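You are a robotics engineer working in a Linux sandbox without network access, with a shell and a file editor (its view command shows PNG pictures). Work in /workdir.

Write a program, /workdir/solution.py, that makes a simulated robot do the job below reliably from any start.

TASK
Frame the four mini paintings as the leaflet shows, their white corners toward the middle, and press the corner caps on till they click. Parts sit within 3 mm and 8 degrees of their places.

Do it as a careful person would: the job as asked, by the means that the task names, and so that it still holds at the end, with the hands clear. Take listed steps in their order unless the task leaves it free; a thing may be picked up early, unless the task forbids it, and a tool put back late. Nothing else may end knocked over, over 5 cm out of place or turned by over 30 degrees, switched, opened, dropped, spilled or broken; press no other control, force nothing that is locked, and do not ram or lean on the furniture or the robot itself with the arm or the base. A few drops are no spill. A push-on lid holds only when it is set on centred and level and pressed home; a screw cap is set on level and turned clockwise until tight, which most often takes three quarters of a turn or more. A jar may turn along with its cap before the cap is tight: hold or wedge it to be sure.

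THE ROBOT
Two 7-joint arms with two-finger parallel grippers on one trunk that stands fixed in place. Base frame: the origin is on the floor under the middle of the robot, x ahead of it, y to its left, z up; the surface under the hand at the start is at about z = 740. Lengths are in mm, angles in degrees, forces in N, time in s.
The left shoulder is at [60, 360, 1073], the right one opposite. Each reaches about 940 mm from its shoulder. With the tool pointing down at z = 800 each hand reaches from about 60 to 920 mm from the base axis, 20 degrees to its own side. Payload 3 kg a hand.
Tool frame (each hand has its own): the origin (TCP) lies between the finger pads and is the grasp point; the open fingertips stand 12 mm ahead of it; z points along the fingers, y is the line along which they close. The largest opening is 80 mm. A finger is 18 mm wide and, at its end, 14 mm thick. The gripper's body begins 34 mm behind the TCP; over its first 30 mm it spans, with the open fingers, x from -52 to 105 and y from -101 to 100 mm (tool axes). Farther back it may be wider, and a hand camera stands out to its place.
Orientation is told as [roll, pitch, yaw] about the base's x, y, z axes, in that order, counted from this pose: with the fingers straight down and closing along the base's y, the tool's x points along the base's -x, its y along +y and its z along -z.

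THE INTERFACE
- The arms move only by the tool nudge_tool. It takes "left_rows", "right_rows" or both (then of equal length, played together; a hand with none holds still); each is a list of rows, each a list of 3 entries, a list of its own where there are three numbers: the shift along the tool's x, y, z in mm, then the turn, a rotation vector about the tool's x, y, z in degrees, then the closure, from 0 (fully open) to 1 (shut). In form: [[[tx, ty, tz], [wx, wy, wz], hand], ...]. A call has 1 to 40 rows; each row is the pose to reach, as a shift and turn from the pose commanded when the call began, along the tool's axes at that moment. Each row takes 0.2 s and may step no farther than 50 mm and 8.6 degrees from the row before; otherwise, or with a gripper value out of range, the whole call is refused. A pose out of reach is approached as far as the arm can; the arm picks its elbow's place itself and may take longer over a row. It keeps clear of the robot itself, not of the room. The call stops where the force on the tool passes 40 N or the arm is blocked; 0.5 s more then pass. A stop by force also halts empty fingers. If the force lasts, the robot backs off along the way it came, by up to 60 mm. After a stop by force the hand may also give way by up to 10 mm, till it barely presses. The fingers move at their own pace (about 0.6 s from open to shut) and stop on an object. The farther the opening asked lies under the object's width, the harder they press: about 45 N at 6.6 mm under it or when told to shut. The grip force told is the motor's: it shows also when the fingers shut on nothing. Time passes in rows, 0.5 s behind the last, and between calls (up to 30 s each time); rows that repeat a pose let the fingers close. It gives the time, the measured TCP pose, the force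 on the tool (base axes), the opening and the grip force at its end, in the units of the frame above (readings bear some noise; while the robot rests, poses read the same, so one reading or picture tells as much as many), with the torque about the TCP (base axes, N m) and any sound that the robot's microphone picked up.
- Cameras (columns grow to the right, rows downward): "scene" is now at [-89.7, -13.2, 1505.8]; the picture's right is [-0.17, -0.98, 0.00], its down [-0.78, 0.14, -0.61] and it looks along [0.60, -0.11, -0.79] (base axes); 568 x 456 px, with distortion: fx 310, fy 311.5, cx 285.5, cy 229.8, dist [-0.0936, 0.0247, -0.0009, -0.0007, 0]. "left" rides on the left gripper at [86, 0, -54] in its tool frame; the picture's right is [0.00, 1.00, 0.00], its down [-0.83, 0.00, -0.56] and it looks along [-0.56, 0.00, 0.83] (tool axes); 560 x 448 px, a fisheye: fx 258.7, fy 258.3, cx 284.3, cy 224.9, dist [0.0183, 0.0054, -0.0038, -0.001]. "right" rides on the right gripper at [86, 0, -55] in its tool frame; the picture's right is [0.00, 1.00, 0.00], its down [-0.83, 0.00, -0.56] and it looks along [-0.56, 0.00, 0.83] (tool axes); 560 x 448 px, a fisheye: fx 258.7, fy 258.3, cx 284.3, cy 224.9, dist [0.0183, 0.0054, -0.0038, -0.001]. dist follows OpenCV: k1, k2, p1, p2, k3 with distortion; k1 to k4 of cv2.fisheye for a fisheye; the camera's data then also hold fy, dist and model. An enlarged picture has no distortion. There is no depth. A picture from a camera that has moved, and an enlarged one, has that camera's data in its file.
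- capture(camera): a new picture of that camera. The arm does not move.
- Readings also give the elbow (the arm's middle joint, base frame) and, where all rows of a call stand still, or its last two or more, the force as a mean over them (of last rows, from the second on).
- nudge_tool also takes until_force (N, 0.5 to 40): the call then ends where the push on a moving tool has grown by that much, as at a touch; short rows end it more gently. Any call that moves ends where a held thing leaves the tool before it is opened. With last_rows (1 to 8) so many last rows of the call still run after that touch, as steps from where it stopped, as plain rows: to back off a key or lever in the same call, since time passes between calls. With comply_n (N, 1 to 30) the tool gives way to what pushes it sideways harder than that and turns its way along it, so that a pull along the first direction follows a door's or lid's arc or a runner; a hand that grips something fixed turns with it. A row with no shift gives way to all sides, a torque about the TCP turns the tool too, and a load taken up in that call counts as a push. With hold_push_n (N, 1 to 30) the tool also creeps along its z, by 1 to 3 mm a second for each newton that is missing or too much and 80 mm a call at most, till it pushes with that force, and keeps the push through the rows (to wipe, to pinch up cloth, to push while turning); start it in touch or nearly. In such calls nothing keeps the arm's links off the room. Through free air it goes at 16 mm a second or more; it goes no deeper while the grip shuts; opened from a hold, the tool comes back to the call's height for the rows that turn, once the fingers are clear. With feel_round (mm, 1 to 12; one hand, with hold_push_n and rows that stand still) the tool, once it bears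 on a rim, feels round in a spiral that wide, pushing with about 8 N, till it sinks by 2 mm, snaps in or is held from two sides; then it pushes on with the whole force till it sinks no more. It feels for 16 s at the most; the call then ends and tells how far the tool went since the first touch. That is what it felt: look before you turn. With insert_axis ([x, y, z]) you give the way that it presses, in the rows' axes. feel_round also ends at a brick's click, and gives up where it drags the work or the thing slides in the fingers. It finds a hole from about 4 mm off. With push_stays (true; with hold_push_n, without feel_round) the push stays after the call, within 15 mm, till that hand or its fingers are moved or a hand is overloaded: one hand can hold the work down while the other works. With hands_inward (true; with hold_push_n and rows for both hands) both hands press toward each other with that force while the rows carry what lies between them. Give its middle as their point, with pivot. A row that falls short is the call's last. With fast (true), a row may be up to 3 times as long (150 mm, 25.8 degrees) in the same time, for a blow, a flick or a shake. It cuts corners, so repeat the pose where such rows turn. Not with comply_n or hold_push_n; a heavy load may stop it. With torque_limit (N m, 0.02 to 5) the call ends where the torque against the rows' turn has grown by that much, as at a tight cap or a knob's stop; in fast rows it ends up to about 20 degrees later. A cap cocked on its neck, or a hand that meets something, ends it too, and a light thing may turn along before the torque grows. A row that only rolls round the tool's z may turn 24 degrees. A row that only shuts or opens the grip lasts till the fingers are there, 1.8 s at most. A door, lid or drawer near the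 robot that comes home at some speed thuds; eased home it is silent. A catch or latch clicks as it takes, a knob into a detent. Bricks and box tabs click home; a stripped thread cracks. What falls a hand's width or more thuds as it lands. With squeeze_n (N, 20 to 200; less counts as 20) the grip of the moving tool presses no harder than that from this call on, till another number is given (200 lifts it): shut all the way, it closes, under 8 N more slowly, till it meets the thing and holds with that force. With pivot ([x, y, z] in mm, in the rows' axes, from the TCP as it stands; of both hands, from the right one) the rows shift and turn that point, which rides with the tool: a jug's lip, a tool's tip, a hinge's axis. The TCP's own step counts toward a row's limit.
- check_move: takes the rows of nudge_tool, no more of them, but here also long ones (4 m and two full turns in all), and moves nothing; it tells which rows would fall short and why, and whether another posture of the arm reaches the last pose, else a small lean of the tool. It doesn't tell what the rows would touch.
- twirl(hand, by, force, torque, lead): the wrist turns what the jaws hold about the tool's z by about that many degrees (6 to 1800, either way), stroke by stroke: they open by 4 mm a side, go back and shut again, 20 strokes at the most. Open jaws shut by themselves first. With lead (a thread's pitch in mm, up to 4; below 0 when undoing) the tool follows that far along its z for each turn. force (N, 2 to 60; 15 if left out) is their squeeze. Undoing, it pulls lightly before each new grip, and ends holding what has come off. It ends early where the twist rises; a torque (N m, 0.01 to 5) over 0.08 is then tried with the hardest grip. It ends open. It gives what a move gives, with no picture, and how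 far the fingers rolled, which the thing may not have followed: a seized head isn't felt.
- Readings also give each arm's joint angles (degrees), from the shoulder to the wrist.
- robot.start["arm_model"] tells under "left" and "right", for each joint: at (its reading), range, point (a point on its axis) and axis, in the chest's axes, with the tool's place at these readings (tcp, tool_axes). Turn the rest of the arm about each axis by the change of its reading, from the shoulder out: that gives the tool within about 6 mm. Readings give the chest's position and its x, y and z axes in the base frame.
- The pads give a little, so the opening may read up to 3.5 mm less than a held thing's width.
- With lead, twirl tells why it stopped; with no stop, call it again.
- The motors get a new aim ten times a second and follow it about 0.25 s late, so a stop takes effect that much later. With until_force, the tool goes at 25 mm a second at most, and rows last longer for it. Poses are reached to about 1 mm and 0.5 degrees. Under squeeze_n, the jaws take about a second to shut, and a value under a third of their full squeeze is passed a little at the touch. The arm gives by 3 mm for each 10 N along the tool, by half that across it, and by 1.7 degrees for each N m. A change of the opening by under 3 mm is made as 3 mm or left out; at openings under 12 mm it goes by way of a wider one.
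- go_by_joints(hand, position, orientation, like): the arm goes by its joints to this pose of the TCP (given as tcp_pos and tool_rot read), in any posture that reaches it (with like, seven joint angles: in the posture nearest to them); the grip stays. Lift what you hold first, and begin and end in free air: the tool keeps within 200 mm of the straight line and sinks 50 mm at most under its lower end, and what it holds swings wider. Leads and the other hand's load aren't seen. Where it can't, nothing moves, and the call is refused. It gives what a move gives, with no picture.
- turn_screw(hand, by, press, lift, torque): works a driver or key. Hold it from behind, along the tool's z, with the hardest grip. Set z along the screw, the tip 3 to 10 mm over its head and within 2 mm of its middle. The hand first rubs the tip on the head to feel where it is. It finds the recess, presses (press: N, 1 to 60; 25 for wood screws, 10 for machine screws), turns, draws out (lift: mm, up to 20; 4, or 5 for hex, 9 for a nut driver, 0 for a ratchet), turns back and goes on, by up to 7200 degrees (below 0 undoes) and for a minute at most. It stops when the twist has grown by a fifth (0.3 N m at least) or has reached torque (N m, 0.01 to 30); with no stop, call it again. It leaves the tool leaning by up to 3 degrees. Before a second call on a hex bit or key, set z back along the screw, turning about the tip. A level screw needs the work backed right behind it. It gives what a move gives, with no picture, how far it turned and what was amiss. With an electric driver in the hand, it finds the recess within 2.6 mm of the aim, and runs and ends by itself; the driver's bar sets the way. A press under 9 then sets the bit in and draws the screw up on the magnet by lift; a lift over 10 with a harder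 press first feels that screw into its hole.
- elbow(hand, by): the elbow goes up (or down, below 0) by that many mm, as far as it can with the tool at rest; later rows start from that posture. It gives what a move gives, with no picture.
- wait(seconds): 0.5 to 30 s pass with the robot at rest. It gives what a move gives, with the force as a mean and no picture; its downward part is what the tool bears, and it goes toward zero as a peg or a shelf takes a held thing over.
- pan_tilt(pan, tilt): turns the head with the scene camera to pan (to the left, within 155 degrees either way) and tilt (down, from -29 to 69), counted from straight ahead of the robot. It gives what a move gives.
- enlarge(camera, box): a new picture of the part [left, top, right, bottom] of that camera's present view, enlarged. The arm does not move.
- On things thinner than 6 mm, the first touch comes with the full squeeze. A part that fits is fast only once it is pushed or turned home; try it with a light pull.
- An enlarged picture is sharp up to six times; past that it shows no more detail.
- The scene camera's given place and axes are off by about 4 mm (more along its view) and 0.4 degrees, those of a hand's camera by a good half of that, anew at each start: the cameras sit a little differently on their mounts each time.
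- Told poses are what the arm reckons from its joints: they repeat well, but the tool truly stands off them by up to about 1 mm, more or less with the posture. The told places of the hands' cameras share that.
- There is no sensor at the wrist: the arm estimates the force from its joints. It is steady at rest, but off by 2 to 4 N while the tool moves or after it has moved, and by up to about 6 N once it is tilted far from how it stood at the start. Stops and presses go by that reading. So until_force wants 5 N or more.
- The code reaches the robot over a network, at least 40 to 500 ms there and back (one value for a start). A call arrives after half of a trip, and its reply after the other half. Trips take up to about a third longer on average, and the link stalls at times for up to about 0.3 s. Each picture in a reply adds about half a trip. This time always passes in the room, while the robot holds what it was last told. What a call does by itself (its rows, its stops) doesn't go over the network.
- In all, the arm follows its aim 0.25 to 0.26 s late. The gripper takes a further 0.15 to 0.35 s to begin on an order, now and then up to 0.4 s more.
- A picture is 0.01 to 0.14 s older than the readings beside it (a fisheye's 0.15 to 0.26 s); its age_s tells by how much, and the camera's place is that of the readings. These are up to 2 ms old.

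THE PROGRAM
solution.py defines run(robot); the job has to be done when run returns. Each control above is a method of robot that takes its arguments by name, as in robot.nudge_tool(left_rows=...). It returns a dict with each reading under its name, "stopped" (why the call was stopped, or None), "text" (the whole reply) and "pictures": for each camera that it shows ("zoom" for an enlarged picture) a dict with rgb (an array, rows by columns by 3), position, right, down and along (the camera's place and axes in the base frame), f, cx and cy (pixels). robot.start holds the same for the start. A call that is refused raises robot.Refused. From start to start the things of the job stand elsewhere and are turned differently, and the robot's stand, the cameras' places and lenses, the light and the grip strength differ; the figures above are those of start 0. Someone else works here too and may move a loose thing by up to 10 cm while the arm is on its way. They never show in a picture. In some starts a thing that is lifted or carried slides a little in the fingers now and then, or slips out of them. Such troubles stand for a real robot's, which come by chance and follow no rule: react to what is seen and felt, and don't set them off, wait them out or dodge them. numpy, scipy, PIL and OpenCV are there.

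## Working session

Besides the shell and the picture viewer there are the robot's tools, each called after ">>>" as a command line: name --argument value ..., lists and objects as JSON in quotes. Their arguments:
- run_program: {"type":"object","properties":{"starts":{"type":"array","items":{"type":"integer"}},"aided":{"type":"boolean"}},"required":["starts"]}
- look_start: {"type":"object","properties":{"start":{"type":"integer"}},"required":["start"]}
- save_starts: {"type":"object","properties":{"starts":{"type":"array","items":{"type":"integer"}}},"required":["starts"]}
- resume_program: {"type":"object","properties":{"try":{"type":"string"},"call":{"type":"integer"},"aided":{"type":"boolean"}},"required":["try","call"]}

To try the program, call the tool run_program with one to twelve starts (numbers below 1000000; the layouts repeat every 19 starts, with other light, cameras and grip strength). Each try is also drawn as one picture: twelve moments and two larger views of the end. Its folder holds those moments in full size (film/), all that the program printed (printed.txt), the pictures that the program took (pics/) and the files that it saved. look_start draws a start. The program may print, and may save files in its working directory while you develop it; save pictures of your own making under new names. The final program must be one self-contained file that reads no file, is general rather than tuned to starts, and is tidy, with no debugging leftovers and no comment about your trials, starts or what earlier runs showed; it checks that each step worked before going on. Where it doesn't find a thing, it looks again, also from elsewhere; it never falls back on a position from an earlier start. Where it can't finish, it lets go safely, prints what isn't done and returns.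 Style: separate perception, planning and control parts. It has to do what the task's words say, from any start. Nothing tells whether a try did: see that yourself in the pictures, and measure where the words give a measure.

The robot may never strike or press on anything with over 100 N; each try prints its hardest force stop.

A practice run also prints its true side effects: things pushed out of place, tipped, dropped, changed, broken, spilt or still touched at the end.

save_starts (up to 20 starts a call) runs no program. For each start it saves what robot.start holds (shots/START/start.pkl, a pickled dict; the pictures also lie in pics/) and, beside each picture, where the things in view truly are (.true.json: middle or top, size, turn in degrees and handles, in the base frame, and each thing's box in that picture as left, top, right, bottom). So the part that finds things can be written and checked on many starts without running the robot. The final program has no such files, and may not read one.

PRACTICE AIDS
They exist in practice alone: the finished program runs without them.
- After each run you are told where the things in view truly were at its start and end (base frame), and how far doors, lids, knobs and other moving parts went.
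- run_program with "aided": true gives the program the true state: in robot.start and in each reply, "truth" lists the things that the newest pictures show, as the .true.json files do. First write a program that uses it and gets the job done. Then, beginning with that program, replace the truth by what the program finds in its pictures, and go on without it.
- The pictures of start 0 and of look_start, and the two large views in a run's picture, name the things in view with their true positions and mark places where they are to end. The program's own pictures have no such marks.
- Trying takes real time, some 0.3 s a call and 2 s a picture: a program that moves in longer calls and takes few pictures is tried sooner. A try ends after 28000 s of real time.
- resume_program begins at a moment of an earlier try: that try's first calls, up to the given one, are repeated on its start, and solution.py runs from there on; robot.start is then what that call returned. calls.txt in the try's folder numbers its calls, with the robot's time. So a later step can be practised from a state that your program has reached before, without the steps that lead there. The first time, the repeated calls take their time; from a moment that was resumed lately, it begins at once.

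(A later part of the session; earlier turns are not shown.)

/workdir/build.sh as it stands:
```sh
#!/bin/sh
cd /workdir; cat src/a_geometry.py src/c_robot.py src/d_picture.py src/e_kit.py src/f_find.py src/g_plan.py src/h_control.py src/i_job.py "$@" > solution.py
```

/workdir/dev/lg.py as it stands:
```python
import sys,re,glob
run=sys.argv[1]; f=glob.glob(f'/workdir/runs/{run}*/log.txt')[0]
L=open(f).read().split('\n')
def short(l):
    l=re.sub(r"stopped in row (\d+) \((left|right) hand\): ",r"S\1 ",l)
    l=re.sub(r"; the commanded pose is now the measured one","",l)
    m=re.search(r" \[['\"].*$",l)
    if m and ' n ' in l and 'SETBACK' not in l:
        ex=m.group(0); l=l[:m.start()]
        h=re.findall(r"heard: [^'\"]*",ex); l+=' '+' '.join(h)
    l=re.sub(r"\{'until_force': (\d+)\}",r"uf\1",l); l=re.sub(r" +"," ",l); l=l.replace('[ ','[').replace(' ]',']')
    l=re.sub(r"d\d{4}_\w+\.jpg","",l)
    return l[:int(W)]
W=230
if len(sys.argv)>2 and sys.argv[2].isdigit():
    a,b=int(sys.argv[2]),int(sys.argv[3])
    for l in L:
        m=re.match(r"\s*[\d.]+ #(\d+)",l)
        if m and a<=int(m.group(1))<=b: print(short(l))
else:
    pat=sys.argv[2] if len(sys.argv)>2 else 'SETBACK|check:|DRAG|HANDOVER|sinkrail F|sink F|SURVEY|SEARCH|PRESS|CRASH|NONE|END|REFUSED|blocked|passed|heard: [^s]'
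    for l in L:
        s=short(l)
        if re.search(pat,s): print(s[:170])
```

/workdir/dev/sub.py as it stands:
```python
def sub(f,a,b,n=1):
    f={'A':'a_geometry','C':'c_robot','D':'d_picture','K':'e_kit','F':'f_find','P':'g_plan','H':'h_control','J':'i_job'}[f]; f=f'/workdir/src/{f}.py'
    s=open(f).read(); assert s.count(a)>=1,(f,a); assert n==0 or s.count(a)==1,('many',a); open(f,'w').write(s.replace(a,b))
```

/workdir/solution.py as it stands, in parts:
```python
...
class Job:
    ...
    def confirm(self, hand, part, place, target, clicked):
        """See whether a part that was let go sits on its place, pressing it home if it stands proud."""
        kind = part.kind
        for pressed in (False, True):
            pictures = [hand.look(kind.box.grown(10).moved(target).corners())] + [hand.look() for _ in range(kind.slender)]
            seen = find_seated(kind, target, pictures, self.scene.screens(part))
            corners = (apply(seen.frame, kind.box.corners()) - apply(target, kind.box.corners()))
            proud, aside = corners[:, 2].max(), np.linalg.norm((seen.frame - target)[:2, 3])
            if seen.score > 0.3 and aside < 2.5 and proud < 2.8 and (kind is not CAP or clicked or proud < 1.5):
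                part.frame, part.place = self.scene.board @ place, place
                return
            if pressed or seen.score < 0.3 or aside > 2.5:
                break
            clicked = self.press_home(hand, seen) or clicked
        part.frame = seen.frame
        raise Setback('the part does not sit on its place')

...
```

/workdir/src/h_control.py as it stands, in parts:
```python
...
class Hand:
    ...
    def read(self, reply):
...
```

```bash
cd /workdir && python3 - <<'E'
exec(open('dev/sub.py').read())
sub('J', "aside < 2.5 and proud", "aside < 3.5 and proud")
sub('J', "or aside > 2.5:", "or aside > 3.5:")
E
./build.sh dev/dbg.py && python3 -c "import ast;ast.parse(open('solution.py').read())" && cat dev/dbg.py && cat src/h_control.py
```

```text
import pickle,time,os,traceback
np.set_printoptions(suppress=True,linewidth=200,precision=1)
LOG=open('log.txt','w'); G=dict(clock=0,n=0,truth=[],job=None,k=0)
def log(*a):
    print(f"{G['clock']:6.1f} #{G['n']}",*a,file=LOG); LOG.flush()
class Proxy:
    def __init__(s,r): s._r=r; s.start=r.start; s.Refused=r.Refused
    def __getattr__(s,name):
        f=getattr(s._r,name)
        def g(**kw):
            G['n']+=1
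            try: o=f(**kw)
            except s.Refused as e: log('REFUSED',name,e); raise
            G['clock']=o.get('clock',G['clock']); G['last']=o
            if o.get('truth'): G['truth']=o['truth']['things'] if isinstance(o['truth'],dict) else o['truth']
            if name=='check_move' and 'every row is in reach' not in o['text']: log('   check:',o['text'][:300].replace('\n',' | '))
            if name in('elbow','go_by_joints','pan_tilt'): log('   ',name,kw)
            return o
        return g
_play=Hand.play
def play(self,path,**kw):
    r=_play(self,path,**kw); o=G['last']; k=self.side
    extra=[l for l in o['text'].split('\n') if not l.startswith(('left_','right_','chest','head pan','clock','left joints','right joints'))]
    log('     ',k[0],'n',len(path),'to',path[-1][:3,3],'err',(self.pose-path[-1])[:3,3],round(apart(self.pose,path[-1])[1],1),'F',o[k+'_contact_force'],'gap',self.gap,'q',self.joints.round().astype(int),{k:v for k,v in kw.items() if k!='insert_axis'} or '',(r or '').replace('the force on the tool changed by as much as was asked','TOUCH').split('; the commanded')[0],extra or '')
    return r
Hand.play=play
def draw(pic,items,gamma=0.7):
    im=(255*(pic.rgb[...,::-1]/255.)**gamma).astype(np.uint8).copy()
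    for it in items:
        m=Match(it[0],it[1],pic,it[2] if len(it)>2 else Boxes(),1.0)
        for uv,a in zip(m.pixels,m.agreement(it[1])):
            cv2.circle(im,tuple((uv*16).astype(int)),16,(0,255,0) if a>0.4 else (0,0,255),-1,cv2.LINE_AA,4)
    return im
def keep(name,pic,items=()):
    G['k']+=1; n=f"d{G['n']:04d}_{name}.jpg"; cv2.imwrite(n,draw(pic,items)); return n
def dump(name,obj):
    pickle.dump(obj,open(f"p{G['n']:04d}_{name}.pkl",'wb'))
def bare(p): return dict(frame=p.frame,rgb=p.rgb.astype(np.uint8),focal=p.focal,centre=p.centre,model=p.model,dist=p.dist,blinds=(p.blinds.frames,p.blinds.halves),grey=p.grey)
def bx(b): return (b.frames,b.halves)
def where(frame):
    b=inverse(G['job'].scene.board)@frame
    return f'{b[:3,3]} y{heading(frame):.0f} t{tilt(frame):.0f}'
def near_truth(frame):
    T=[t for t in G['truth'] if 'centre' in t]
    if not T: return ''
    t=min(T,key=lambda t:np.linalg.norm(frame[:3,3]-t['centre']))
    return f"| true {t['name']} d{frame[:3,3]-t['centre']} y{t.get('yaw')} t{t.get('tilt')}"
def wrap(owner,name,after=None,before=None):
    f=getattr(owner,name) if not isinstance(owner,dict) else owner[name]
    def g(*a,**k):
        if before: before(*a,**k)
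        r=f(*a,**k)
        if after: after(r,*a,**k)
        return r
    if isinstance(owner,dict): owner[name]=g
    else: setattr(owner,name,g)
def _sb(self,*a):
    Exception.__init__(self,*a); log('SETBACK',*a,[f.name for f in traceback.extract_stack()[-6:-1] if f.name!='g'])
Setback.__init__=_sb
def show_move(m):
    if m is None: return 'NONE'
    h=m.hold
    return f"{m.hand.side[0]} c{m.cost:.1f} p{pitch_of(h.tool):.0f} r{roll_of(h.tool):.0f} w{h.width:.0f}/{h.opening:.0f} g{h.grip[:3,3]} "+('drag' if m.dragged else 'fit' if m.place is not None else 'hand' if m.takeover is not None else 'down')+' '+where(m.target)
def state():
    j=G['job']; sc=j.scene
    return dict(board=sc.board,datum=sc.surveyed_board,leaflet=bx(sc.leaflet),parts=[(p.kind.name,p.frame,p.score,p.place,p.held,p.detours,p.setbacks) for p in sc.parts],
        hands=[dict(pose=h.pose,aim=h.aim,joints=h.joints,gap=h.gap,opening=h.opening,parked=h.parked,mount=h.mount,grey=h.grey,failed=h.reach.failed,load=h.load and (sc.parts.index(h.load.part),h.load.grip,h.load.width,h.load.tries)) for h in j.hands])
M=globals()
wrap(Planner,'first_move',lambda r,s,p:(log('  first',show_move(r)),r is None and dump('noplan',state())))
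wrap(Planner,'next_move',lambda r,s,h:log('  next',show_move(r)))
wrap(Job,'fetch',before=lambda s,p:(log('FETCH',p.kind.name,where(p.frame)),dump('state',state())))
wrap(Job,'survey',lambda r,s,*a:[log('board',s.scene.board[:3,3],round(heading(s.scene.board),2),'mounts',[(inverse(h.told_mount)@h.mount)[:3,3] for h in s.hands])],before=lambda s,*a:log('SURVEY',a))
def _fp(r,pics,sc,spots):
    for p in r: log('  found',p.kind.name,f'{p.score:.2f}',where(p.frame),near_truth(p.frame))
    dump('find',([bare(p) for p in pics],state(),spots))
wrap(M,'find_parts',_fp)
def _ex(r,part,pics,board,occ):
    log('  examine',f'{r.score:.2f}',where(r.frame),'moved',(r.frame-part.frame)[:3,3],keep('ex',pics[-1],[(r.kind.shape,r.frame,occ)]),near_truth(r.frame))
    dump('ex',(part.kind.name,part.frame,[bare(p) for p in pics],board,bx(occ),G['truth']))
wrap(M,'examine',_ex)
def _mg(r,kind,tool,grip,pics):
    d=inverse(tool)@(tool@inverse(r[0])); d0=inverse(grip)
    log('  grip',f'{r[1]:.2f}','slid',(d-d0)[:3,3],rotvec(d@grip),near_truth(tool@inverse(r[0]))); G['held']=(kind.shape,tool@inverse(r[0])); G['pics']=pics
    dump('grip',(kind.name,tool,grip,[bare(p) for p in pics],G['job'].scene.board,G['truth']))
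wrap(M,'measure_grip',_mg)
def _fpo(r,tip,pics,occ): log('  post',f'{r[1]:.2f}',(r[0]-tip)[:3,3],keep('post',pics[-1],[(POST_TIP,r[0],occ)])); G['post']=(POST_TIP,r[0],occ); dump('post',(tip,[bare(p) for p in pics],bx(occ)))
wrap(M,'find_post',_fpo)
def _sp0(s,h,end): G['b0']=s.scene.board; G['post']=None
def _sp(r,s,h,end):
    b=r@inverse(end); occ=s.scene.lying()+h.load.part.solids
    log('  sight','board',(s.scene.board-G['b0'])[:3,3],'target',(r-G['b0']@end)[:3,3],f"sup {support(BOARD,b,G['pics'],occ)[0]:.2f}",keep('sight',G['pics'][-1],[G['held'],G['post'] or (BOARD,b,occ)]))
wrap(Job,'sight_place',_sp,_sp0)
def _fs(r,kind,target,pics,occ):
    log('  seated',f'{r.score:.2f}',(r.frame-target)[:3,3],rotvec(r.frame@inverse(target)),keep('seat',pics[0],[(kind.shape,r.frame,occ)]),near_truth(r.frame))
    dump('seat',(kind.name,target,[bare(p) for p in pics],bx(occ),G['truth']))
wrap(M,'find_seated',_fs)
wrap(Job,'sink',lambda r,s,h,t,*a:log('  sink',r,(h.pose-t)[:3,3]))
wrap(Job,'sink_rail',lambda r,s,h,t,*a:log('  sinkrail',r,(h.pose-t)[:3,3]))
wrap(Job,'drag',before=lambda *a:log('DRAG'))
wrap(Job,'confirm',lambda r,s,h,p,*a:log('PLACED',p.kind.name,where(p.frame)))
wrap(Job,'press_home',before=lambda *a:log('PRESS HOME'))
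wrap(Job,'hand_over',before=lambda *a:log('HANDOVER'))
wrap(Job,'set_down',before=lambda *a:log('SETDOWN'))
wrap(Job,'search_near',before=lambda *a:log('SEARCH NEAR'))
def _b0(s,h,*a): G['b0']=G['job'].scene.board
wrap(Job,'anchor',lambda r,s,p:log('  anchor',(s.scene.board-G['b0'])[:3,3]),_b0)
def run(robot):
    t0=time.process_time()
    job=G['job']=Job(Proxy(robot))
    try: job.do()
    except Exception:
        log('CRASH',traceback.format_exc()); print('CRASH',traceback.format_exc()[-600:])
    log('END cpu',round(time.process_time()-t0))
    txt=open('log.txt').read()
    print('placed',txt.count('PLACED'),'setbacks',txt.count('SETBACK'),'clock',G['clock'])


# ======================================================================================
# Control: the hands
# ======================================================================================

class Setback(Exception):
    """A step went otherwise than planned. The job then looks again and tries anew."""


@dataclass
class Load:
    """A part between the jaws, with the tool's pose in the part's frame."""

    part: Part
    grip: np.ndarray
    width: float
    tries: int = 0


class Hand:
    """One arm with its gripper and its camera. pose is where the tool is, aim where it was last told to be."""

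    def __init__(self, robot, side):
        self.robot, self.side = robot, side
        self.outward = 1 if side == 'left' else -1
        self.kinematics = Kinematics(robot.start, side)
        self.reach = Reach(self.kinematics)
        self.load, self.parked, self.opening, self.clicks = None, False, 80.0, 0
        self.read(robot.start)
        self.aim = self.pose
        self.lens = robot.start['pictures'][side]
        self.mount = self.told_mount = inverse(self.pose) @ told_frame(self.lens)
        self.grey, self.pad_pictures = np.full(3, 100.0), []

    def read(self, reply):
        angles = Rotation.from_euler('xyz', reply[f'{self.side}_tool_rot'], degrees=True)
        self.pose = pose(angles.as_matrix() @ TOOL_DOWN, reply[f'{self.side}_tcp_pos'])
        self.gap = reply[f'{self.side}_finger_gap']
        self.joints = np.array(reply[f'{self.side}_joint angles'])
        self.clicks += any(line.startswith('heard') and ('snap' in line or 'click' in line)
                           for line in reply['text'].splitlines())
        if self.load:
            self.load.part.frame = self.pose @ inverse(self.load.grip)

    def body(self):
        """The hand and its load, in the tool's frame."""
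        if self.load:
            return HAND + finger_boxes(self.gap) + self.load.part.kind.box.moved(inverse(self.load.grip))
        return HAND + finger_boxes(*sorted((self.gap, self.opening)))

    def holds_load(self):
        return -4 < self.gap - self.load.width < 2.5

    def rows(self, path):
        rows, before = [], np.zeros(3)
        for step in inverse(self.aim) @ np.array(path):
            short = rotvec(step)
            before = min(short, short - 360 * unit(short), key=lambda vector: np.linalg.norm(vector - before))
            rows.append([step[:3, 3].tolist(), before.tolist(), 1 - self.opening / 80])
        return {f'{self.side}_rows': rows}

    def can_follow(self, path):
        try:
            return 'every row is in reach' in self.robot.check_move(**self.rows(path))['text']
        except self.robot.Refused:
            return False

    def play(self, path, **options):
        """One call of nudge_tool. Returns why it was stopped, or None."""
        reply = self.robot.nudge_tool(**self.rows(path), **options)
        self.read(reply)
        distance, angle = apart(self.pose, path[-1])
        arrived = not reply['stopped'] and 'hold_push_n' not in options and distance < 1.2 and angle < 1
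        self.aim = mixed(path[-1], self.pose, 0.4) if arrived else self.pose
        self.parked = False
        return reply['stopped']

    def go(self, *path, pace=45.0):
        """Go through the poses of a free path."""
        steps = dense([self.aim, *path], pace) + [path[-1]]
        for rows in (steps[first:first + 32] for first in range(0, len(steps), 32)):
            stopped = self.play(rows)
            if not stopped and 3 < apart(self.pose, rows[-1])[0] < 15:
                stopped = self.play(dense([self.aim, rows[-1]], pace) + rows[-1:])
            distance, angle = apart(self.pose, rows[-1])
            if stopped or distance > 6 or angle > 3:
                self.reach.failed.append(path[-1])
                raise Setback(stopped or 'the arm fell short')

    def align(self, goal):
        """Go to a pose nearby as exactly as the arm can, and let the fingers get to their opening."""
        for _ in range(3):
            self.go(goal, pace=15)
            if max(apart(self.pose, goal)) < 0.4 and (self.load or abs(self.gap - self.opening) < 1):
                break

    def lower(self, goal, force):
        """Go slowly toward a pose until the hand meets that force. Returns how far it stays above the pose."""
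        stopped = self.play(dense([self.aim, goal], 2.5)[:40], until_force=force)
        if stopped and self.load and not self.holds_load():
            raise Setback(stopped)
        return self.pose[2, 3] - goal[2, 3]

    def lean(self, way):
        """Go a few millimetres sideways, until the load meets something."""
        self.play(dense([self.aim, shift(*3.5 * way) @ self.aim], 0.7), until_force=6)

    def rub(self, offsets, force):
        """Go through level offsets from here while bearing down with a force."""
        self.play([shift(*offset) @ self.aim for offset in offsets], hold_push_n=force)

    def feel_round(self, radius):
        """Bear down on what the load rests on and circle until it sinks."""
        self.play([self.aim] * 3, hold_push_n=10, feel_round=radius, insert_axis=(-self.aim[2, :3]).tolist())

    def set_opening(self, opening, **options):
        self.opening = float(np.clip(opening, 0, 80))
        self.play([self.aim], **options)

    def grip(self, load):
        """Shut the jaws on a part. Returns whether they came to rest at its width."""
        self.set_opening(0, squeeze_n=45 if load.part.kind.slender else 30)
        if self.gap > load.width + 0.5:
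            self.set_opening(0)
        self.load = load
        load.part.held = self.holds_load()
        if not load.part.held:
            self.load = None
        return load.part.held

    def release(self, opening):
        self.load.part.held, self.load = False, None
        for _ in range(3):
            self.set_opening(opening)
            if self.gap > opening - 1.2:
                break

    def raise_elbow(self):
        """Lift the elbow again if it has swung out to the side."""
        if abs(self.joints[2]) > 35:
            self.read(self.robot.elbow(hand=self.side, by=200))

    def enlarged(self, points):
        whole = Picture(self.lens, self.pose @ self.mount)
        pixels = whole.project(points)[0]
        middle, half = (pixels.min(0) + pixels.max(0)) / 2, np.clip(np.ptp(pixels, axis=0).max() / 2, 40, 150)
        low = np.clip(middle - half, 0, whole.size - 2 * half)
        return self.robot.enlarge(camera=self.side, box=[int(v) for v in (*low, *(low + 2 * half))])['pictures']['zoom']

    def look(self, points=None):
        """A picture from the hand's camera, enlarged to the given points if there are any."""
        shot = self.robot.capture(camera=self.side)['pictures'][self.side] if points is None else self.enlarged(points)
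        blinds = (finger_boxes(self.gap).grown(0.5) + PALM).moved(self.pose)
        return Picture(shot, self.pose @ self.mount, blinds, self.grey)

    def calibrate(self):
        """Work out where the camera truly sits, from how it has seen the wide open fingers, now and before."""
        for side in (-1, 1):
            pad = Boxes.spanning((-12, 12, *sorted((side * 34, side * 56)), -9, 15)).moved(self.pose)
            self.pad_pictures.append(Picture(self.enlarged(pad.corners()), self.told_mount))
        seen = fit(pads_shape(), np.eye(4), self.pad_pictures, (3, 3, 3, 0.02, 0.02, 0.02), (6, 4, 2, 1, 0.5))
        self.mount = inverse(seen) @ self.told_mount
```

>>> run_program --starts '[51,52,53,46]' --aided true

```text
start 51: the program ran to its end; ended at 890 s after 494 calls; force stops 0; side effects: none; picture: runs/014_start51/film.png
truly, at the start (base frame, mm): spacer block middle [488.0, 310.0, 768.0], turned -87.0 degrees; teal mini painting middle [565.0, -70.0, 766.0], turned 90.0 degrees; spacer block middle [488.0, -70.0, 768.0], turned -94.0 degrees; pink mini painting middle [640.0, 291.0, 766.0], turned -90.0 degrees; spacer block middle [378.0, 135.0, 768.0], turned -159.0 degrees; blue mini painting middle [650.0, -70.0, 766.0], turned -90.0 degrees; spacer block middle [410.0, -90.0, 768.0], turned -157.0 degrees; gold mini painting middle [565.0, 310.0, 766.0], turned -90.0 degrees; long rail middle [472.0, 382.0, 770.0], turned 2.0 degrees; short rail middle [535.0, -150.0, 770.0], turned 0.0 degrees; long rail middle [535.0, 445.0, 770.0], turned 0.0 degrees; short rail middle [538.0, -268.0, 749.0], turned -5.0 degrees; corner cap middle [389.0, 438.0, 765.0], turned -101.0 degrees; corner cap middle [404.0,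 83.0, 765.0], turned -73.0 degrees; corner cap middle [356.0, 300.0, 747.0], turned -130.0 degrees; corner cap middle [437.0, 30.0, 765.0], turned -86.0 degrees
truly, at the end (base frame, mm): teal mini painting middle [584.0, 164.0, 783.0], turned -91.0 degrees; pink mini painting middle [585.0, 76.0, 783.0], turned -90.0 degrees; blue mini painting middle [516.0, 78.0, 783.0], turned -88.0 degrees; gold mini painting middle [517.0, 165.0, 783.0], turned -88.0 degrees; long rail middle [466.0, 121.0, 779.0], turned -90.0 degrees; short rail middle [550.0, 16.0, 779.0], turned 0.0 degrees; long rail middle [635.0, 120.0, 779.0], turned -90.0 degrees; short rail middle [551.0, 225.0, 779.0], turned 180.0 degrees; corner cap middle [466.0, 225.0, 798.0], turned -146.0 degrees; corner cap middle [466.0, 17.0, 798.0], turned -73.0 degrees; corner cap middle [634.0, 225.0, 798.0], turned 7.0 degrees; corner cap middle [634.0, 17.0, 798.0], turned -86.0 degrees; red long-sleeved shirt middle [511.0, 774.0, 765.0], its own corners (two of the hem, then the upper outer ends) [[563.0, 690.0, 743.0], [518.0, 895.0, 742.0], [493.0, 819.0, 743.0], [534.0, 744.0, 748.0]], the middle of its top edge [433.0, 791.0, 747.0], 16% lying open; folded teal painting shirt middle [780.0, 766.0, 771.0], turned -89.0 degrees; folded teal painting shirt middle [790.0, 770.0, 750.0], turned -91.0 degrees
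placed 16 setbacks 0 clock 889.5

start 52: the program ran to its end; ended at 1291 s after 756 calls; force stops 0; side effects: none; picture: runs/014_start52/film.png
truly, at the start (base frame, mm): spacer block middle [378.0, 314.0, 768.0], turned 59.0 degrees; teal mini painting middle [351.0, -258.0, 760.0], turned -167.0 degrees; spacer block middle [373.0, -73.0, 768.0], turned 91.0 degrees; pink mini painting middle [550.0, 310.0, 766.0], turned 90.0 degrees; spacer block middle [281.0, 253.0, 768.0], turned 149.0 degrees; blue mini painting middle [550.0, -70.0, 766.0], turned -90.0 degrees; spacer block middle [298.0, -146.0, 768.0], turned 141.0 degrees; gold mini painting middle [465.0, 310.0, 766.0], turned -90.0 degrees; long rail middle [435.0, 390.0, 770.0], turned 0.0 degrees; short rail middle [435.0, -150.0, 770.0], turned 0.0 degrees; long rail middle [435.0, 445.0, 770.0], turned 0.0 degrees; short rail middle [510.0, -250.0, 767.0], turned -146.0 degrees; corner cap middle [278.0, 322.0, 765.0], turned -8.0 degrees; corner cap middle [614.0, 144.0, 747.0], turned 67.0 degrees; corner cap middle [256.0, -79.0, 747.0], turned -86.0 degrees; corner cap middle [255.0, 111.0, 747.0], turned -10.0 degrees
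truly, at the end (base frame, mm): teal mini painting middle [484.0, 163.0, 783.0], turned -89.0 degrees; spacer block middle [417.0, 75.0, 777.0], turned 90.0 degrees; pink mini painting middle [545.0, 232.0, 785.0], turned 39.0 degrees; spacer block middle [416.0, 163.0, 777.0], turned 90.0 degrees; blue mini painting middle [416.0, 75.0, 783.0], turned -90.0 degrees; spacer block middle [485.0, 76.0, 777.0], turned 90.0 degrees; gold mini painting middle [391.0, 306.0, 766.0], turned -89.0 degrees; long rail middle [435.0, 390.0, 770.0], turned 0.0 degrees; short rail middle [435.0, -150.0, 770.0], turned 0.0 degrees; long rail middle [435.0, 445.0, 770.0], turned 0.0 degrees; short rail middle [510.0, -250.0, 767.0], turned -147.0 degrees; corner cap middle [278.0, 322.0, 765.0], turned -8.0 degrees; corner cap middle [467.0, -72.0, 765.0], turned 68.0 degrees; corner cap middle [256.0, -79.0, 747.0], turned -86.0 degrees; corner cap middle [255.0, 111.0, 747.0], turned -10.0 degrees; folded teal painting shirt middle [680.0, 765.0, 771.0], turned -89.0 degrees
Not finished: a part cannot be found. Not fitted: 1 x pink painting, 1 x gold painting, 2 x long rail, 2 x short rail, 4 x cap.
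placed 6 setbacks 39 clock 1290.9

start 53: the program ran to its end; ended at 753 s after 495 calls; force stops 0; side effects: none; picture: runs/014_start53/film.png
truly, at the start (base frame, mm): spacer block middle [419.0, 340.0, 768.0], turned -97.0 degrees; teal mini painting middle [515.0, -70.0, 766.0], turned 90.0 degrees; spacer block middle [436.0, -99.0, 768.0], turned -109.0 degrees; pink mini painting middle [587.0, 286.0, 766.0], turned 24.0 degrees; spacer block middle [299.0, 372.0, 756.0], turned -98.0 degrees; blue mini painting middle [587.0, -139.0, 766.0], turned 79.0 degrees; spacer block middle [341.0, -106.0, 768.0], turned -114.0 degrees; gold mini painting middle [498.0, 300.0, 766.0], turned -88.0 degrees; long rail middle [485.0, 390.0, 770.0], turned 0.0 degrees; short rail middle [468.0, -238.0, 770.0], turned 179.0 degrees; long rail middle [527.0, 487.0, 768.0], turned -23.0 degrees; short rail middle [485.0, -205.0, 770.0], turned 0.0 degrees; corner cap middle [352.0, 72.0, 765.0], turned 176.0 degrees; corner cap middle [343.0, -11.0, 765.0], turned -59.0 degrees; corner cap middle [373.0, 158.0, 765.0], turned 48.0 degrees; corner cap middle [387.0, -29.0, 765.0], turned 84.0 degrees
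truly, at the end (base frame, mm): teal mini painting middle [534.0, 164.0, 783.0], turned -90.0 degrees; pink mini painting middle [536.0, 78.0, 783.0], turned -90.0 degrees; blue mini painting middle [466.0, 76.0, 783.0], turned -90.0 degrees; gold mini painting middle [467.0, 165.0, 783.0], turned -89.0 degrees; long rail middle [416.0, 120.0, 779.0], turned -90.0 degrees; short rail middle [501.0, 225.0, 779.0], turned -180.0 degrees; long rail middle [585.0, 121.0, 779.0], turned -90.0 degrees; short rail middle [500.0, 16.0, 779.0], turned 0.0 degrees; corner cap middle [584.0, 225.0, 798.0], turned -179.0 degrees; corner cap middle [417.0, 16.0, 798.0], turned -61.0 degrees; corner cap middle [416.0, 224.0, 798.0], turned 48.0 degrees; corner cap middle [585.0, 17.0, 798.0], turned 80.0 degrees; folded teal painting shirt middle [730.0, 765.0, 771.0], turned -89.0 degrees; red long-sleeved shirt middle [462.0, 774.0, 765.0], its own corners (two of the hem, then the upper outer ends) [[514.0, 690.0, 743.0], [469.0, 895.0, 742.0], [444.0, 819.0, 743.0], [484.0, 744.0, 748.0]], the middle of its top edge [383.0, 790.0, 747.0], 16% lying open; folded teal painting shirt middle [740.0, 769.0, 750.0], turned -91.0 degrees
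placed 16 setbacks 1 clock 753.1

start 46: the program ran to its end; ended at 1079 s after 734 calls; force stops 0; side effects: none; picture: runs/014_start46/film.png
truly, at the start (base frame, mm): spacer block middle [360.0, 277.0, 768.0], turned 103.0 degrees; teal mini painting middle [465.0, -120.0, 766.0], turned 90.0 degrees; spacer block middle [388.0, -120.0, 768.0], turned -94.0 degrees; pink mini painting middle [557.0, 244.0, 766.0], turned 89.0 degrees; spacer block middle [280.0, 257.0, 768.0], turned 117.0 degrees; blue mini painting middle [550.0, -120.0, 766.0], turned -90.0 degrees; spacer block middle [320.0, -120.0, 768.0], turned -85.0 degrees; gold mini painting middle [465.0, 260.0, 766.0], turned -90.0 degrees; long rail middle [435.0, 340.0, 770.0], turned 0.0 degrees; short rail middle [417.0, -306.0, 749.0], turned -178.0 degrees; long rail middle [509.0, 446.0, 767.0], turned -40.0 degrees; short rail middle [440.0, -225.0, 770.0], turned -164.0 degrees; corner cap middle [603.0, 170.0, 747.0], turned 88.0 degrees; corner cap middle [319.0, 86.0, 765.0], turned -9.0 degrees; corner cap middle [307.0, 190.0, 765.0], turned 16.0 degrees; corner cap middle [290.0, -207.0, 765.0], turned 77.0 degrees
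truly, at the end (base frame, mm): teal mini painting middle [484.0, 113.0, 783.0], turned -90.0 degrees; pink mini painting middle [485.0, 26.0, 783.0], turned -90.0 degrees; blue mini painting middle [417.0, 25.0, 783.0], turned -90.0 degrees; spacer block middle [416.0, 26.0, 777.0], turned -90.0 degrees; gold mini painting middle [417.0, 114.0, 783.0], turned -90.0 degrees; long rail middle [366.0, 71.0, 779.0], turned -90.0 degrees; short rail middle [451.0, 175.0, 779.0], turned 0.0 degrees; long rail middle [535.0, 70.0, 779.0], turned -90.0 degrees; short rail middle [450.0, -34.0, 779.0], turned -180.0 degrees; corner cap middle [535.0, -34.0, 798.0], turned -105.0 degrees; corner cap middle [367.0, -34.0, 798.0], turned -24.0 degrees; corner cap middle [367.0, 174.0, 798.0], turned -15.0 degrees; corner cap middle [535.0, 174.0, 798.0], turned 107.0 degrees; folded teal painting shirt middle [680.0, 715.0, 771.0], turned -89.0 degrees; folded teal painting shirt middle [690.0, 719.0, 750.0], turned -91.0 degrees; red long-sleeved shirt middle [412.0, 724.0, 765.0], its own corners (two of the hem, then the upper outer ends) [[464.0, 640.0, 743.0], [419.0, 845.0, 742.0], [394.0, 769.0, 743.0], [434.0, 694.0, 748.0]], the middle of its top edge [333.0, 740.0, 747.0], 16% lying open
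placed 16 setbacks 8 clock 1079.4
```

```bash
cd /workdir && python3 dev/lg.py 014_start52 | cut -c1-220 | head -150
```

```text
 0.0 #0 SURVEY (300,)
 307.0 #184 SEARCH NEAR
 307.0 #185 SETBACK the part is not where it was ['assemble', 'advance', 'fetch', 'inspect']
 313.7 #191 SEARCH NEAR
 317.5 #195 SETBACK the part is not where it was ['assemble', 'advance', 'fetch', 'inspect']
 344.9 #211 SETBACK S11 the held thing left the tool ['deliver', 'fit_in', 'travel', 'follow_route', 'go']
 383.1 #235 SURVEY (250,)
 461.8 #268 SEARCH NEAR
 465.6 #272 SETBACK the part is not where it was ['assemble', 'advance', 'fetch', 'inspect']
 476.0 #278 SEARCH NEAR
 482.0 #282 SETBACK the part is not where it was ['assemble', 'advance', 'fetch', 'inspect']
 499.1 #290 SEARCH NEAR
 499.1 #291 SETBACK the part is not where it was ['assemble', 'advance', 'fetch', 'inspect']
 515.0 #299 SEARCH NEAR
 519.9 #303 SETBACK the part is not where it was ['assemble', 'advance', 'fetch', 'inspect']
 527.7 #309 SEARCH NEAR
 531.0 #313 SETBACK the part is not where it was ['assemble', 'advance', 'fetch', 'inspect']
 547.4 #321 SEARCH NEAR
 547.4 #322 SETBACK the part is not where it was ['assemble', 'advance', 'fetch', 'inspect']
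 562.2 #330 SEARCH NEAR
 565.4 #334 SETBACK the part is not where it was ['assemble', 'advance', 'fetch', 'inspect']
 576.1 #340 SEARCH NEAR
 579.1 #344 SETBACK the part is not where it was ['assemble', 'advance', 'fetch', 'inspect']
 590.7 #350 SEARCH NEAR
 593.9 #354 SETBACK the part is not where it was ['assemble', 'advance', 'fetch', 'inspect']
 595.8 #355 SURVEY (340,)
 673.7 #388 SEARCH NEAR
 677.0 #392 SETBACK the part is not where it was ['assemble', 'advance', 'fetch', 'inspect']
 691.9 #400 SEARCH NEAR
 695.4 #404 SETBACK the part is not where it was ['assemble', 'advance', 'fetch', 'inspect']
 712.4 #412 SEARCH NEAR
 717.2 #416 SETBACK the part is not where it was ['assemble', 'advance', 'fetch', 'inspect']
 725.1 #422 SEARCH NEAR
 728.1 #426 SETBACK the part is not where it was ['assemble', 'advance', 'fetch', 'inspect']
 742.4 #434 SEARCH NEAR
 745.7 #438 SETBACK the part is not where it was ['assemble', 'advance', 'fetch', 'inspect']
 752.7 #444 SEARCH NEAR
 756.2 #448 SETBACK the part is not where it was ['assemble', 'advance', 'fetch', 'inspect']
 771.5 #456 SEARCH NEAR
 776.0 #460 SETBACK the part is not where it was ['assemble', 'advance', 'fetch', 'inspect']
 791.2 #468 SEARCH NEAR
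 794.8 #472 SETBACK the part is not where it was ['assemble', 'advance', 'fetch', 'inspect']
 804.2 #478 SEARCH NEAR
 808.1 #482 SETBACK the part is not where it was ['assemble', 'advance', 'fetch', 'inspect']
 816.0 #488 SEARCH NEAR
 819.1 #492 SETBACK the part is not where it was ['assemble', 'advance', 'fetch', 'inspect']
 833.8 #500 SEARCH NEAR
 838.3 #504 SETBACK the part is not where it was ['assemble', 'advance', 'fetch', 'inspect']
 852.2 #511 SEARCH NEAR
 855.9 #515 SETBACK the part is not where it was ['assemble', 'advance', 'fetch', 'inspect']
 865.0 #521 SEARCH NEAR
 870.1 #525 SETBACK the part is not where it was ['assemble', 'advance', 'fetch', 'inspect']
 872.1 #526 SURVEY (280,)
 948.6 #559 SEARCH NEAR
 951.7 #563 SETBACK the part is not where it was ['assemble', 'advance', 'fetch', 'inspect']
 966.0 #571 SEARCH NEAR
 969.4 #575 SETBACK the part is not where it was ['assemble', 'advance', 'fetch', 'inspect']
 980.0 #581 SEARCH NEAR
 982.9 #585 SETBACK the part is not where it was ['assemble', 'advance', 'fetch', 'inspect']
 997.7 #593 SEARCH NEAR
1001.1 #597 SETBACK the part is not where it was ['assemble', 'advance', 'fetch', 'inspect']
1011.2 #603 SEARCH NEAR
1014.2 #607 SETBACK the part is not where it was ['assemble', 'advance', 'fetch', 'inspect']
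1016.0 #608 SURVEY (230,)
1096.3 #641 SEARCH NEAR
1100.9 #645 SETBACK the part is not where it was ['assemble', 'advance', 'fetch', 'inspect']
1111.3 #651 SEARCH NEAR
1114.5 #655 SETBACK the part is not where it was ['assemble', 'advance', 'fetch', 'inspect']
1124.6 #661 SEARCH NEAR
1129.4 #665 SETBACK the part is not where it was ['assemble', 'advance', 'fetch', 'inspect']
1141.2 #671 SEARCH NEAR
1144.7 #675 SETBACK the part is not where it was ['assemble', 'advance', 'fetch', 'inspect']
1154.8 #681 SEARCH NEAR
1159.5 #685 SETBACK the part is not where it was ['assemble', 'advance', 'fetch', 'inspect']
1161.3 #686 SURVEY (320,)
1239.0 #719 SEARCH NEAR
1243.0 #723 SETBACK the part is not where it was ['assemble', 'advance', 'fetch', 'inspect']
1251.0 #729 SEARCH NEAR
1253.9 #733 SETBACK the part is not where it was ['assemble', 'advance', 'fetch', 'inspect']
1265.8 #739 SEARCH NEAR
1269.0 #743 SETBACK the part is not where it was ['assemble', 'advance', 'fetch', 'inspect']
1278.7 #749 SEARCH NEAR
1283.1 #753 SETBACK the part is not where it was ['assemble', 'advance', 'fetch', 'inspect']
1290.9 #756 END cpu 311
```

View /workdir/runs/014_start52/film.png

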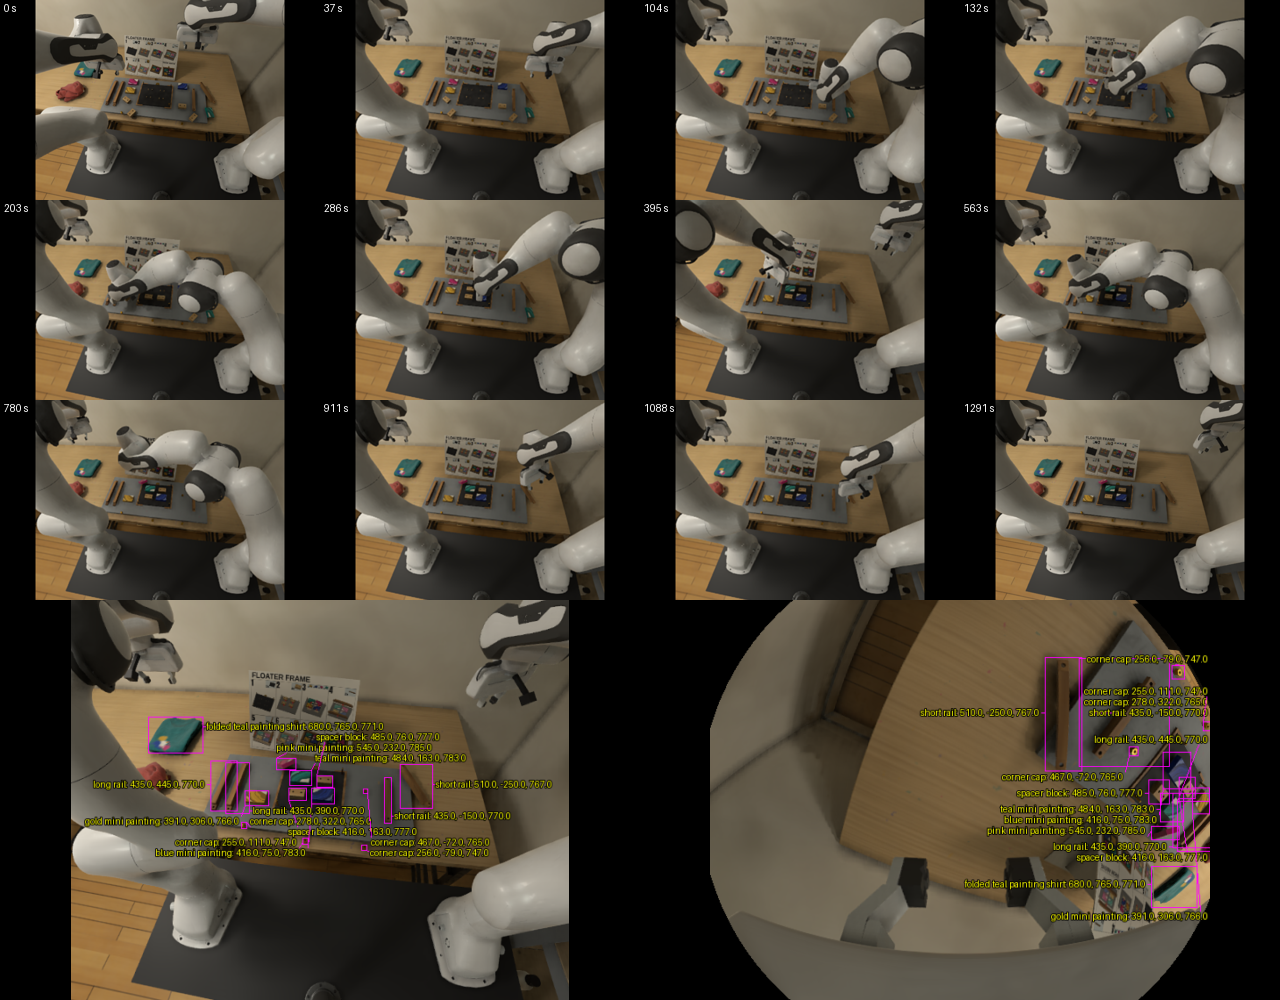

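```bash
cd /workdir && python3 dev/lg.py 014_start52 172 300 | grep -v "^ *[0-9.]* #[0-9]* [lr] n" | cut -c1-260 | head -130
```

```text
 285.8 #172 seated 0.82 [0.2 -0.5 0.3] [-1. -0.5 -1.]  | true blue mini painting d[1.1 0.1 -0.7] y-90.0 t0
 285.8 #172 PLACED blue painting [-34. -44. 25.] y-90 t0
 285.8 #172 FETCH gold painting [15.1 190.1 8.1] y-90 t0
 285.8 #172 first r c1.3 p0 r0 w50/70 g[13. 0. 6.] fit [-34. 44. 25.] y-90 t0
 290.4 #175 anchor [0.1 -0.1 -0.8]
 290.4 #176 examine 0.48 [15.2 184.1 6.4] y-90 t180 moved [0.1 -5.9 -1.7]  | true gold mini painting d[1. -6.2 -3.2] y-90.0 t0
 290.4 #176 first r c16.8 p-20 r0 w70/80 g[0. 13.4 -11.8] down [-62. -192. 26.2] y-60 t105
 297.8 #179 examine 0.57 [15.1 189.7 8.3] y-90 t0 moved [-0.1 5.6 1.9]  | true gold mini painting d[0.9 -0.7 -1.3] y-90.0 t0
 297.8 #179 first r c1.6 p-0 r0 w50/70 g[13. 0. 6.] fit [-34. 44. 25.] y-90 t0
 303.3 #182 examine 0.03 [15. 189.7 8.4] y-90 t1 moved [-0. -0. 0.1]  | true gold mini painting d[74.8 3.3 -1.2] y-89.0 t0
 307.0 #184 SEARCH NEAR
 307.0 #185 anchor [0. 0. 0.3]
 307.0 #185 found gold painting 0.56 [-59.1 187. 7.8] y-89 t0 | true gold mini painting d[0.7 0.5 -1.5] y-89.0 t0
 307.0 #185 SETBACK the part is not where it was ['assemble', 'advance', 'fetch', 'inspect']
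 309.0 #186 FETCH gold painting [-59.1 187. 7.8] y-89 t0
 309.0 #186 first r c0.9 p0 r0 w50/70 g[0. 0. 6.] fit [-34. 44. 25.] y-90 t0
 311.4 #189 anchor [0.3 0.1 -0.2]
 311.4 #190 examine 0.23 [-59. 187.4 7.3] y-89 t0 moved [0.1 0.4 -0.5]  | true gold mini painting d[1. 1.1 -2.2] y-89.0 t0
 313.7 #191 SEARCH NEAR
 313.7 #192 anchor [0.1 -0. 0.]
 317.5 #195 anchor [-0.4 0.3 -0.4]
 317.5 #195 SETBACK the part is not where it was ['assemble', 'advance', 'fetch', 'inspect']
 319.1 #196 FETCH pink painting [100.5 190.1 8.1] y90 t0
 319.1 #196 first l c2.5 p10 r0 w70/80 g[0. -1.6 9.] fit [34. -44. 25.] y-90 t0
 328.8 #201 anchor [-1. -0.5 0.3]
 328.8 #202 examine 0.85 [100.8 190.6 8.] y90 t0 moved [0.3 0.6 -0.1]  | true pink mini painting d[0.7 0.3 -1.6] y90.0 t0
 328.8 #202 first l c1.2 p10 r0 w70/80 g[0. -1.6 9.] fit [34. -44. 25.] y-90 t0
 331.8 #205 examine 0.86 [100.8 190.1 8.] y90 t1 moved [0. -0.5 0.]  | true pink mini painting d[0.7 -0.2 -1.5] y90.0 t0
 331.8 #205 first l c1.2 p9 r0 w70/80 g[0. -1.6 9.] fit [34. -44. 25.] y-90 t0
 341.1 #209 next l c1.0 p9 r0 w70/70 g[0. -2.3 9.] fit [34. -44. 25.] y-90 t0
 344.9 #211 SETBACK S11 the held thing left the tool ['deliver', 'fit_in', 'travel', 'follow_route', 'go']
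 346.0 #212 FETCH teal painting [-99. -378.1 2.1] y-167 t24
 346.0 #212 first r c2.8 p23 r6 w70/80 g[0. -0. 6.] fit [34. 44. 25.] y-90 t0
 356.0 #217 anchor [-0.2 -0.4 -0.1]
 356.0 #218 examine 0.82 [-98.5 -378.6 1.1] y-167 t23 moved [0.5 -0.5 -1.]  | true teal mini painting d[1. -1.6 -2.5] y-167.0 t22
 356.0 #218 first r c1.5 p22 r4 w70/80 g[0. -0. 9.] fit [34. 44. 25.] y-90 t0
 359.1 #221 examine 0.82 [-98.6 -378.5 1.4] y-167 t22 moved [-0.1 0.1 0.3]  | true teal mini painting d[0.9 -1.5 -2.3] y-167.0 t22
 359.1 #221 first r c1.3 p22 r4 w70/80 g[0. -0. 6.] fit [34. 44. 25.] y-90 t0
 368.0 #225 next r c0.6 p22 r4 w70/70 g[0. -0.3 6.3] fit [34. 44. 25.] y-90 t0
 372.7 #229 grip 0.81 slid [0.4 0.1 -1.] [-0.7 -0.6 -0.1] | true teal mini painting d[2. -0.1 -1.] y-89.0 t2
 372.7 #229 sight board [1.4 -0.2 -0.] target [1.4 -0.4 0.1] sup 0.65 
 379.1 #232 sink True [-0. 0.3 1.]
 383.1 #235 seated 0.86 [-0.2 0.2 -0.1] [-0.4 -0.8 0.3]  | true teal mini painting d[1.1 0.1 -1.7] y-89.0 t0
 383.1 #235 PLACED teal painting [34. 44. 25.] y-90 t0
 383.1 #235 SURVEY (250,)
 423.4 #263 found gold painting 0.59 [-59. 185.8 8.] y-89 t0 | true gold mini painting d[0.1 -1.2 -1.8] y-89.0 t0
 423.4 #263 found pink painting 0.18 [99.2 125.4 24.9] y77 t90 | true pink mini painting d[4.5 12.8 -3.9] y39.0 t37
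 423.4 #263 found short rail 0.63 [-15.3 -269.9 12.9] y0 t0 | true short rail d[0.8 -0.8 -0.9] y0.0 t0
 423.4 #263 found long rail 0.57 [-15. 325.2 12.5] y0 t0 | true long rail d[-0.2 -0.6 -1.3] y0.0 t0
 423.4 #263 found short rail 0.55 [59.8 -370.7 9.9] y33 t19 | true short rail d[1.2 -1.4 -0.9] y-147.0 t19
 423.4 #263 found long rail 0.44 [-15. 270.2 12.6] y0 t0 | true long rail d[-0.1 -0.7 -1.2] y0.0 t0
 423.4 #263 found cap 0.50 [-194. -199.3 -11.2] y0 t0 | true corner cap d[0.9 -1.6 -2.1] y-86.0 t180
 423.4 #263 found cap 0.50 [17.1 -192.9 6.8] y0 t0 | true corner cap d[1. -1.7 -2.1] y68.0 t180
 423.4 #263 found cap 0.47 [-173.3 201.7 6.8] y0 t0 | true corner cap d[-1.2 -1.5 -2.1] y-8.0 t0
 423.4 #263 found cap 0.32 [-194. -9.2 -11.3] y0 t0 | true corner cap d[1.6 -1.4 -2.1] y-10.0 t180
 423.4 #263 board [450.5 119.2 756.2] 0.12 mounts [array([-1.8, 1.9, 1.8]), array([-1.3, 3.9, -1.6])]
 423.4 #263 FETCH gold painting [-59. 185.8 8.] y-89 t0
 423.4 #263 first r c1.4 p0 r0 w50/70 g[0. 0. 6.] fit [-34. 44. 25.] y-90 t0
 459.5 #266 anchor [1.1 0.7 0.4]
 459.5 #267 examine 0.23 [-58.9 187.1 7.2] y-89 t1 moved [0.1 1.3 -0.8]  | true gold mini painting d[1.3 0.9 -2.2] y-89.0 t0
 461.8 #268 SEARCH NEAR
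 461.8 #269 anchor [-0.1 -0.2 0.]
 465.6 #272 anchor [-0.2 0.6 -0.3]
 465.6 #272 SETBACK the part is not where it was ['assemble', 'advance', 'fetch', 'inspect']
 467.3 #273 FETCH pink painting [99.2 125.4 24.9] y77 t90
 467.3 #273 first r c11.6 p-10 r0 w16/36 g[-4.1 23. 0.] down [16. 192. 25.] y0 t90
 473.6 #276 anchor [-0.3 -0.9 -0.2]
 473.6 #277 examine 0.07 [98.3 116.8 24.8] y79 t90 moved [-1. -8.5 -0.1]  | true pink mini painting d[4.2 4.3 -4.1] y39.0 t37
 476.0 #278 SEARCH NEAR
 476.0 #279 anchor [-0.1 -0.1 0.]
 476.0 #279 found pink painting 0.22 [89.5 127.8 8.] y132 t180 | true pink mini painting d[-4.8 15.2 -20.8] y39.0 t37
 476.0 #279 found gold painting 0.18 [-32.2 153.5 25.] y67 t90 | true gold mini painting d[27.6 -33.2 15.2] y-89.0 t0
 482.0 #282 anchor [-0.6 0.5 0.1]
 482.0 #282 found pink painting 0.17 [90.4 127.2 7.9] y132 t180 | true pink mini painting d[-4.6 15.2 -20.8] y39.0 t37
 482.0 #282 SETBACK the part is not where it was ['assemble', 'advance', 'fetch', 'inspect']
 484.3 #283 FETCH pink painting [90.4 127.2 7.9] y132 t180
 484.3 #283 first l c18.0 p-20 r0 w70/77 g[0. 3.3 -8.9] down [-140. -128. 26.2] y90 t105
 496.8 #288 anchor [-1.2 0.3 0.2]
 496.8 #289 examine 0.17 [97.3 125.3 8.5] y-51 t0 moved [6.9 -1.8 0.6]  | true pink mini painting d[1.1 13.7 -20.] y39.0 t37
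 499.1 #290 SEARCH NEAR
 499.1 #291 anchor [-0. -0.2 0.1]
 499.1 #291 found pink painting 0.41 [85.5 124.8 25.5] y38 t90 | true pink mini painting d[-10.7 12.9 -3.] y39.0 t37
 499.1 #291 found gold painting 0.20 [-31.9 186.3 7.8] y92 t180 | true gold mini painting d[25.9 0.3 -1.7] y-89.0 t0
 499.1 #291 SETBACK the part is not where it was ['assemble', 'advance', 'fetch', 'inspect']
 501.3 #292 FETCH pink painting [85.5 124.8 25.5] y38 t90
 501.3 #292 first r c10.2 p-30 r0 w70/80 g[0. 22.6 7.] down [-114. -192. 12.2] y0 t10
 512.7 #297 anchor [1.4 -0.7 -0.2]
 512.7 #298 examine 0.08 [91.6 125.4 25.5] y-144 t90 moved [6.1 0.7 0.]  | true pink mini painting d[-3.2 12.8 -3.2] y39.0 t37
 515.0 #299 SEARCH NEAR
 515.0 #300 anchor [0.1 -0. 0.1]
 515.0 #300 found pink painting 0.32 [114.4 100.9 25.] y168 t90 | true pink mini painting d[19.8 -11.7 -3.5] y39.0 t37
 515.0 #300 found gold painting 0.25 [-46.4 176.8 8.3] y2 t180 | true gold mini painting d[12.9 -10. -1.3] y-89.0 t0
```

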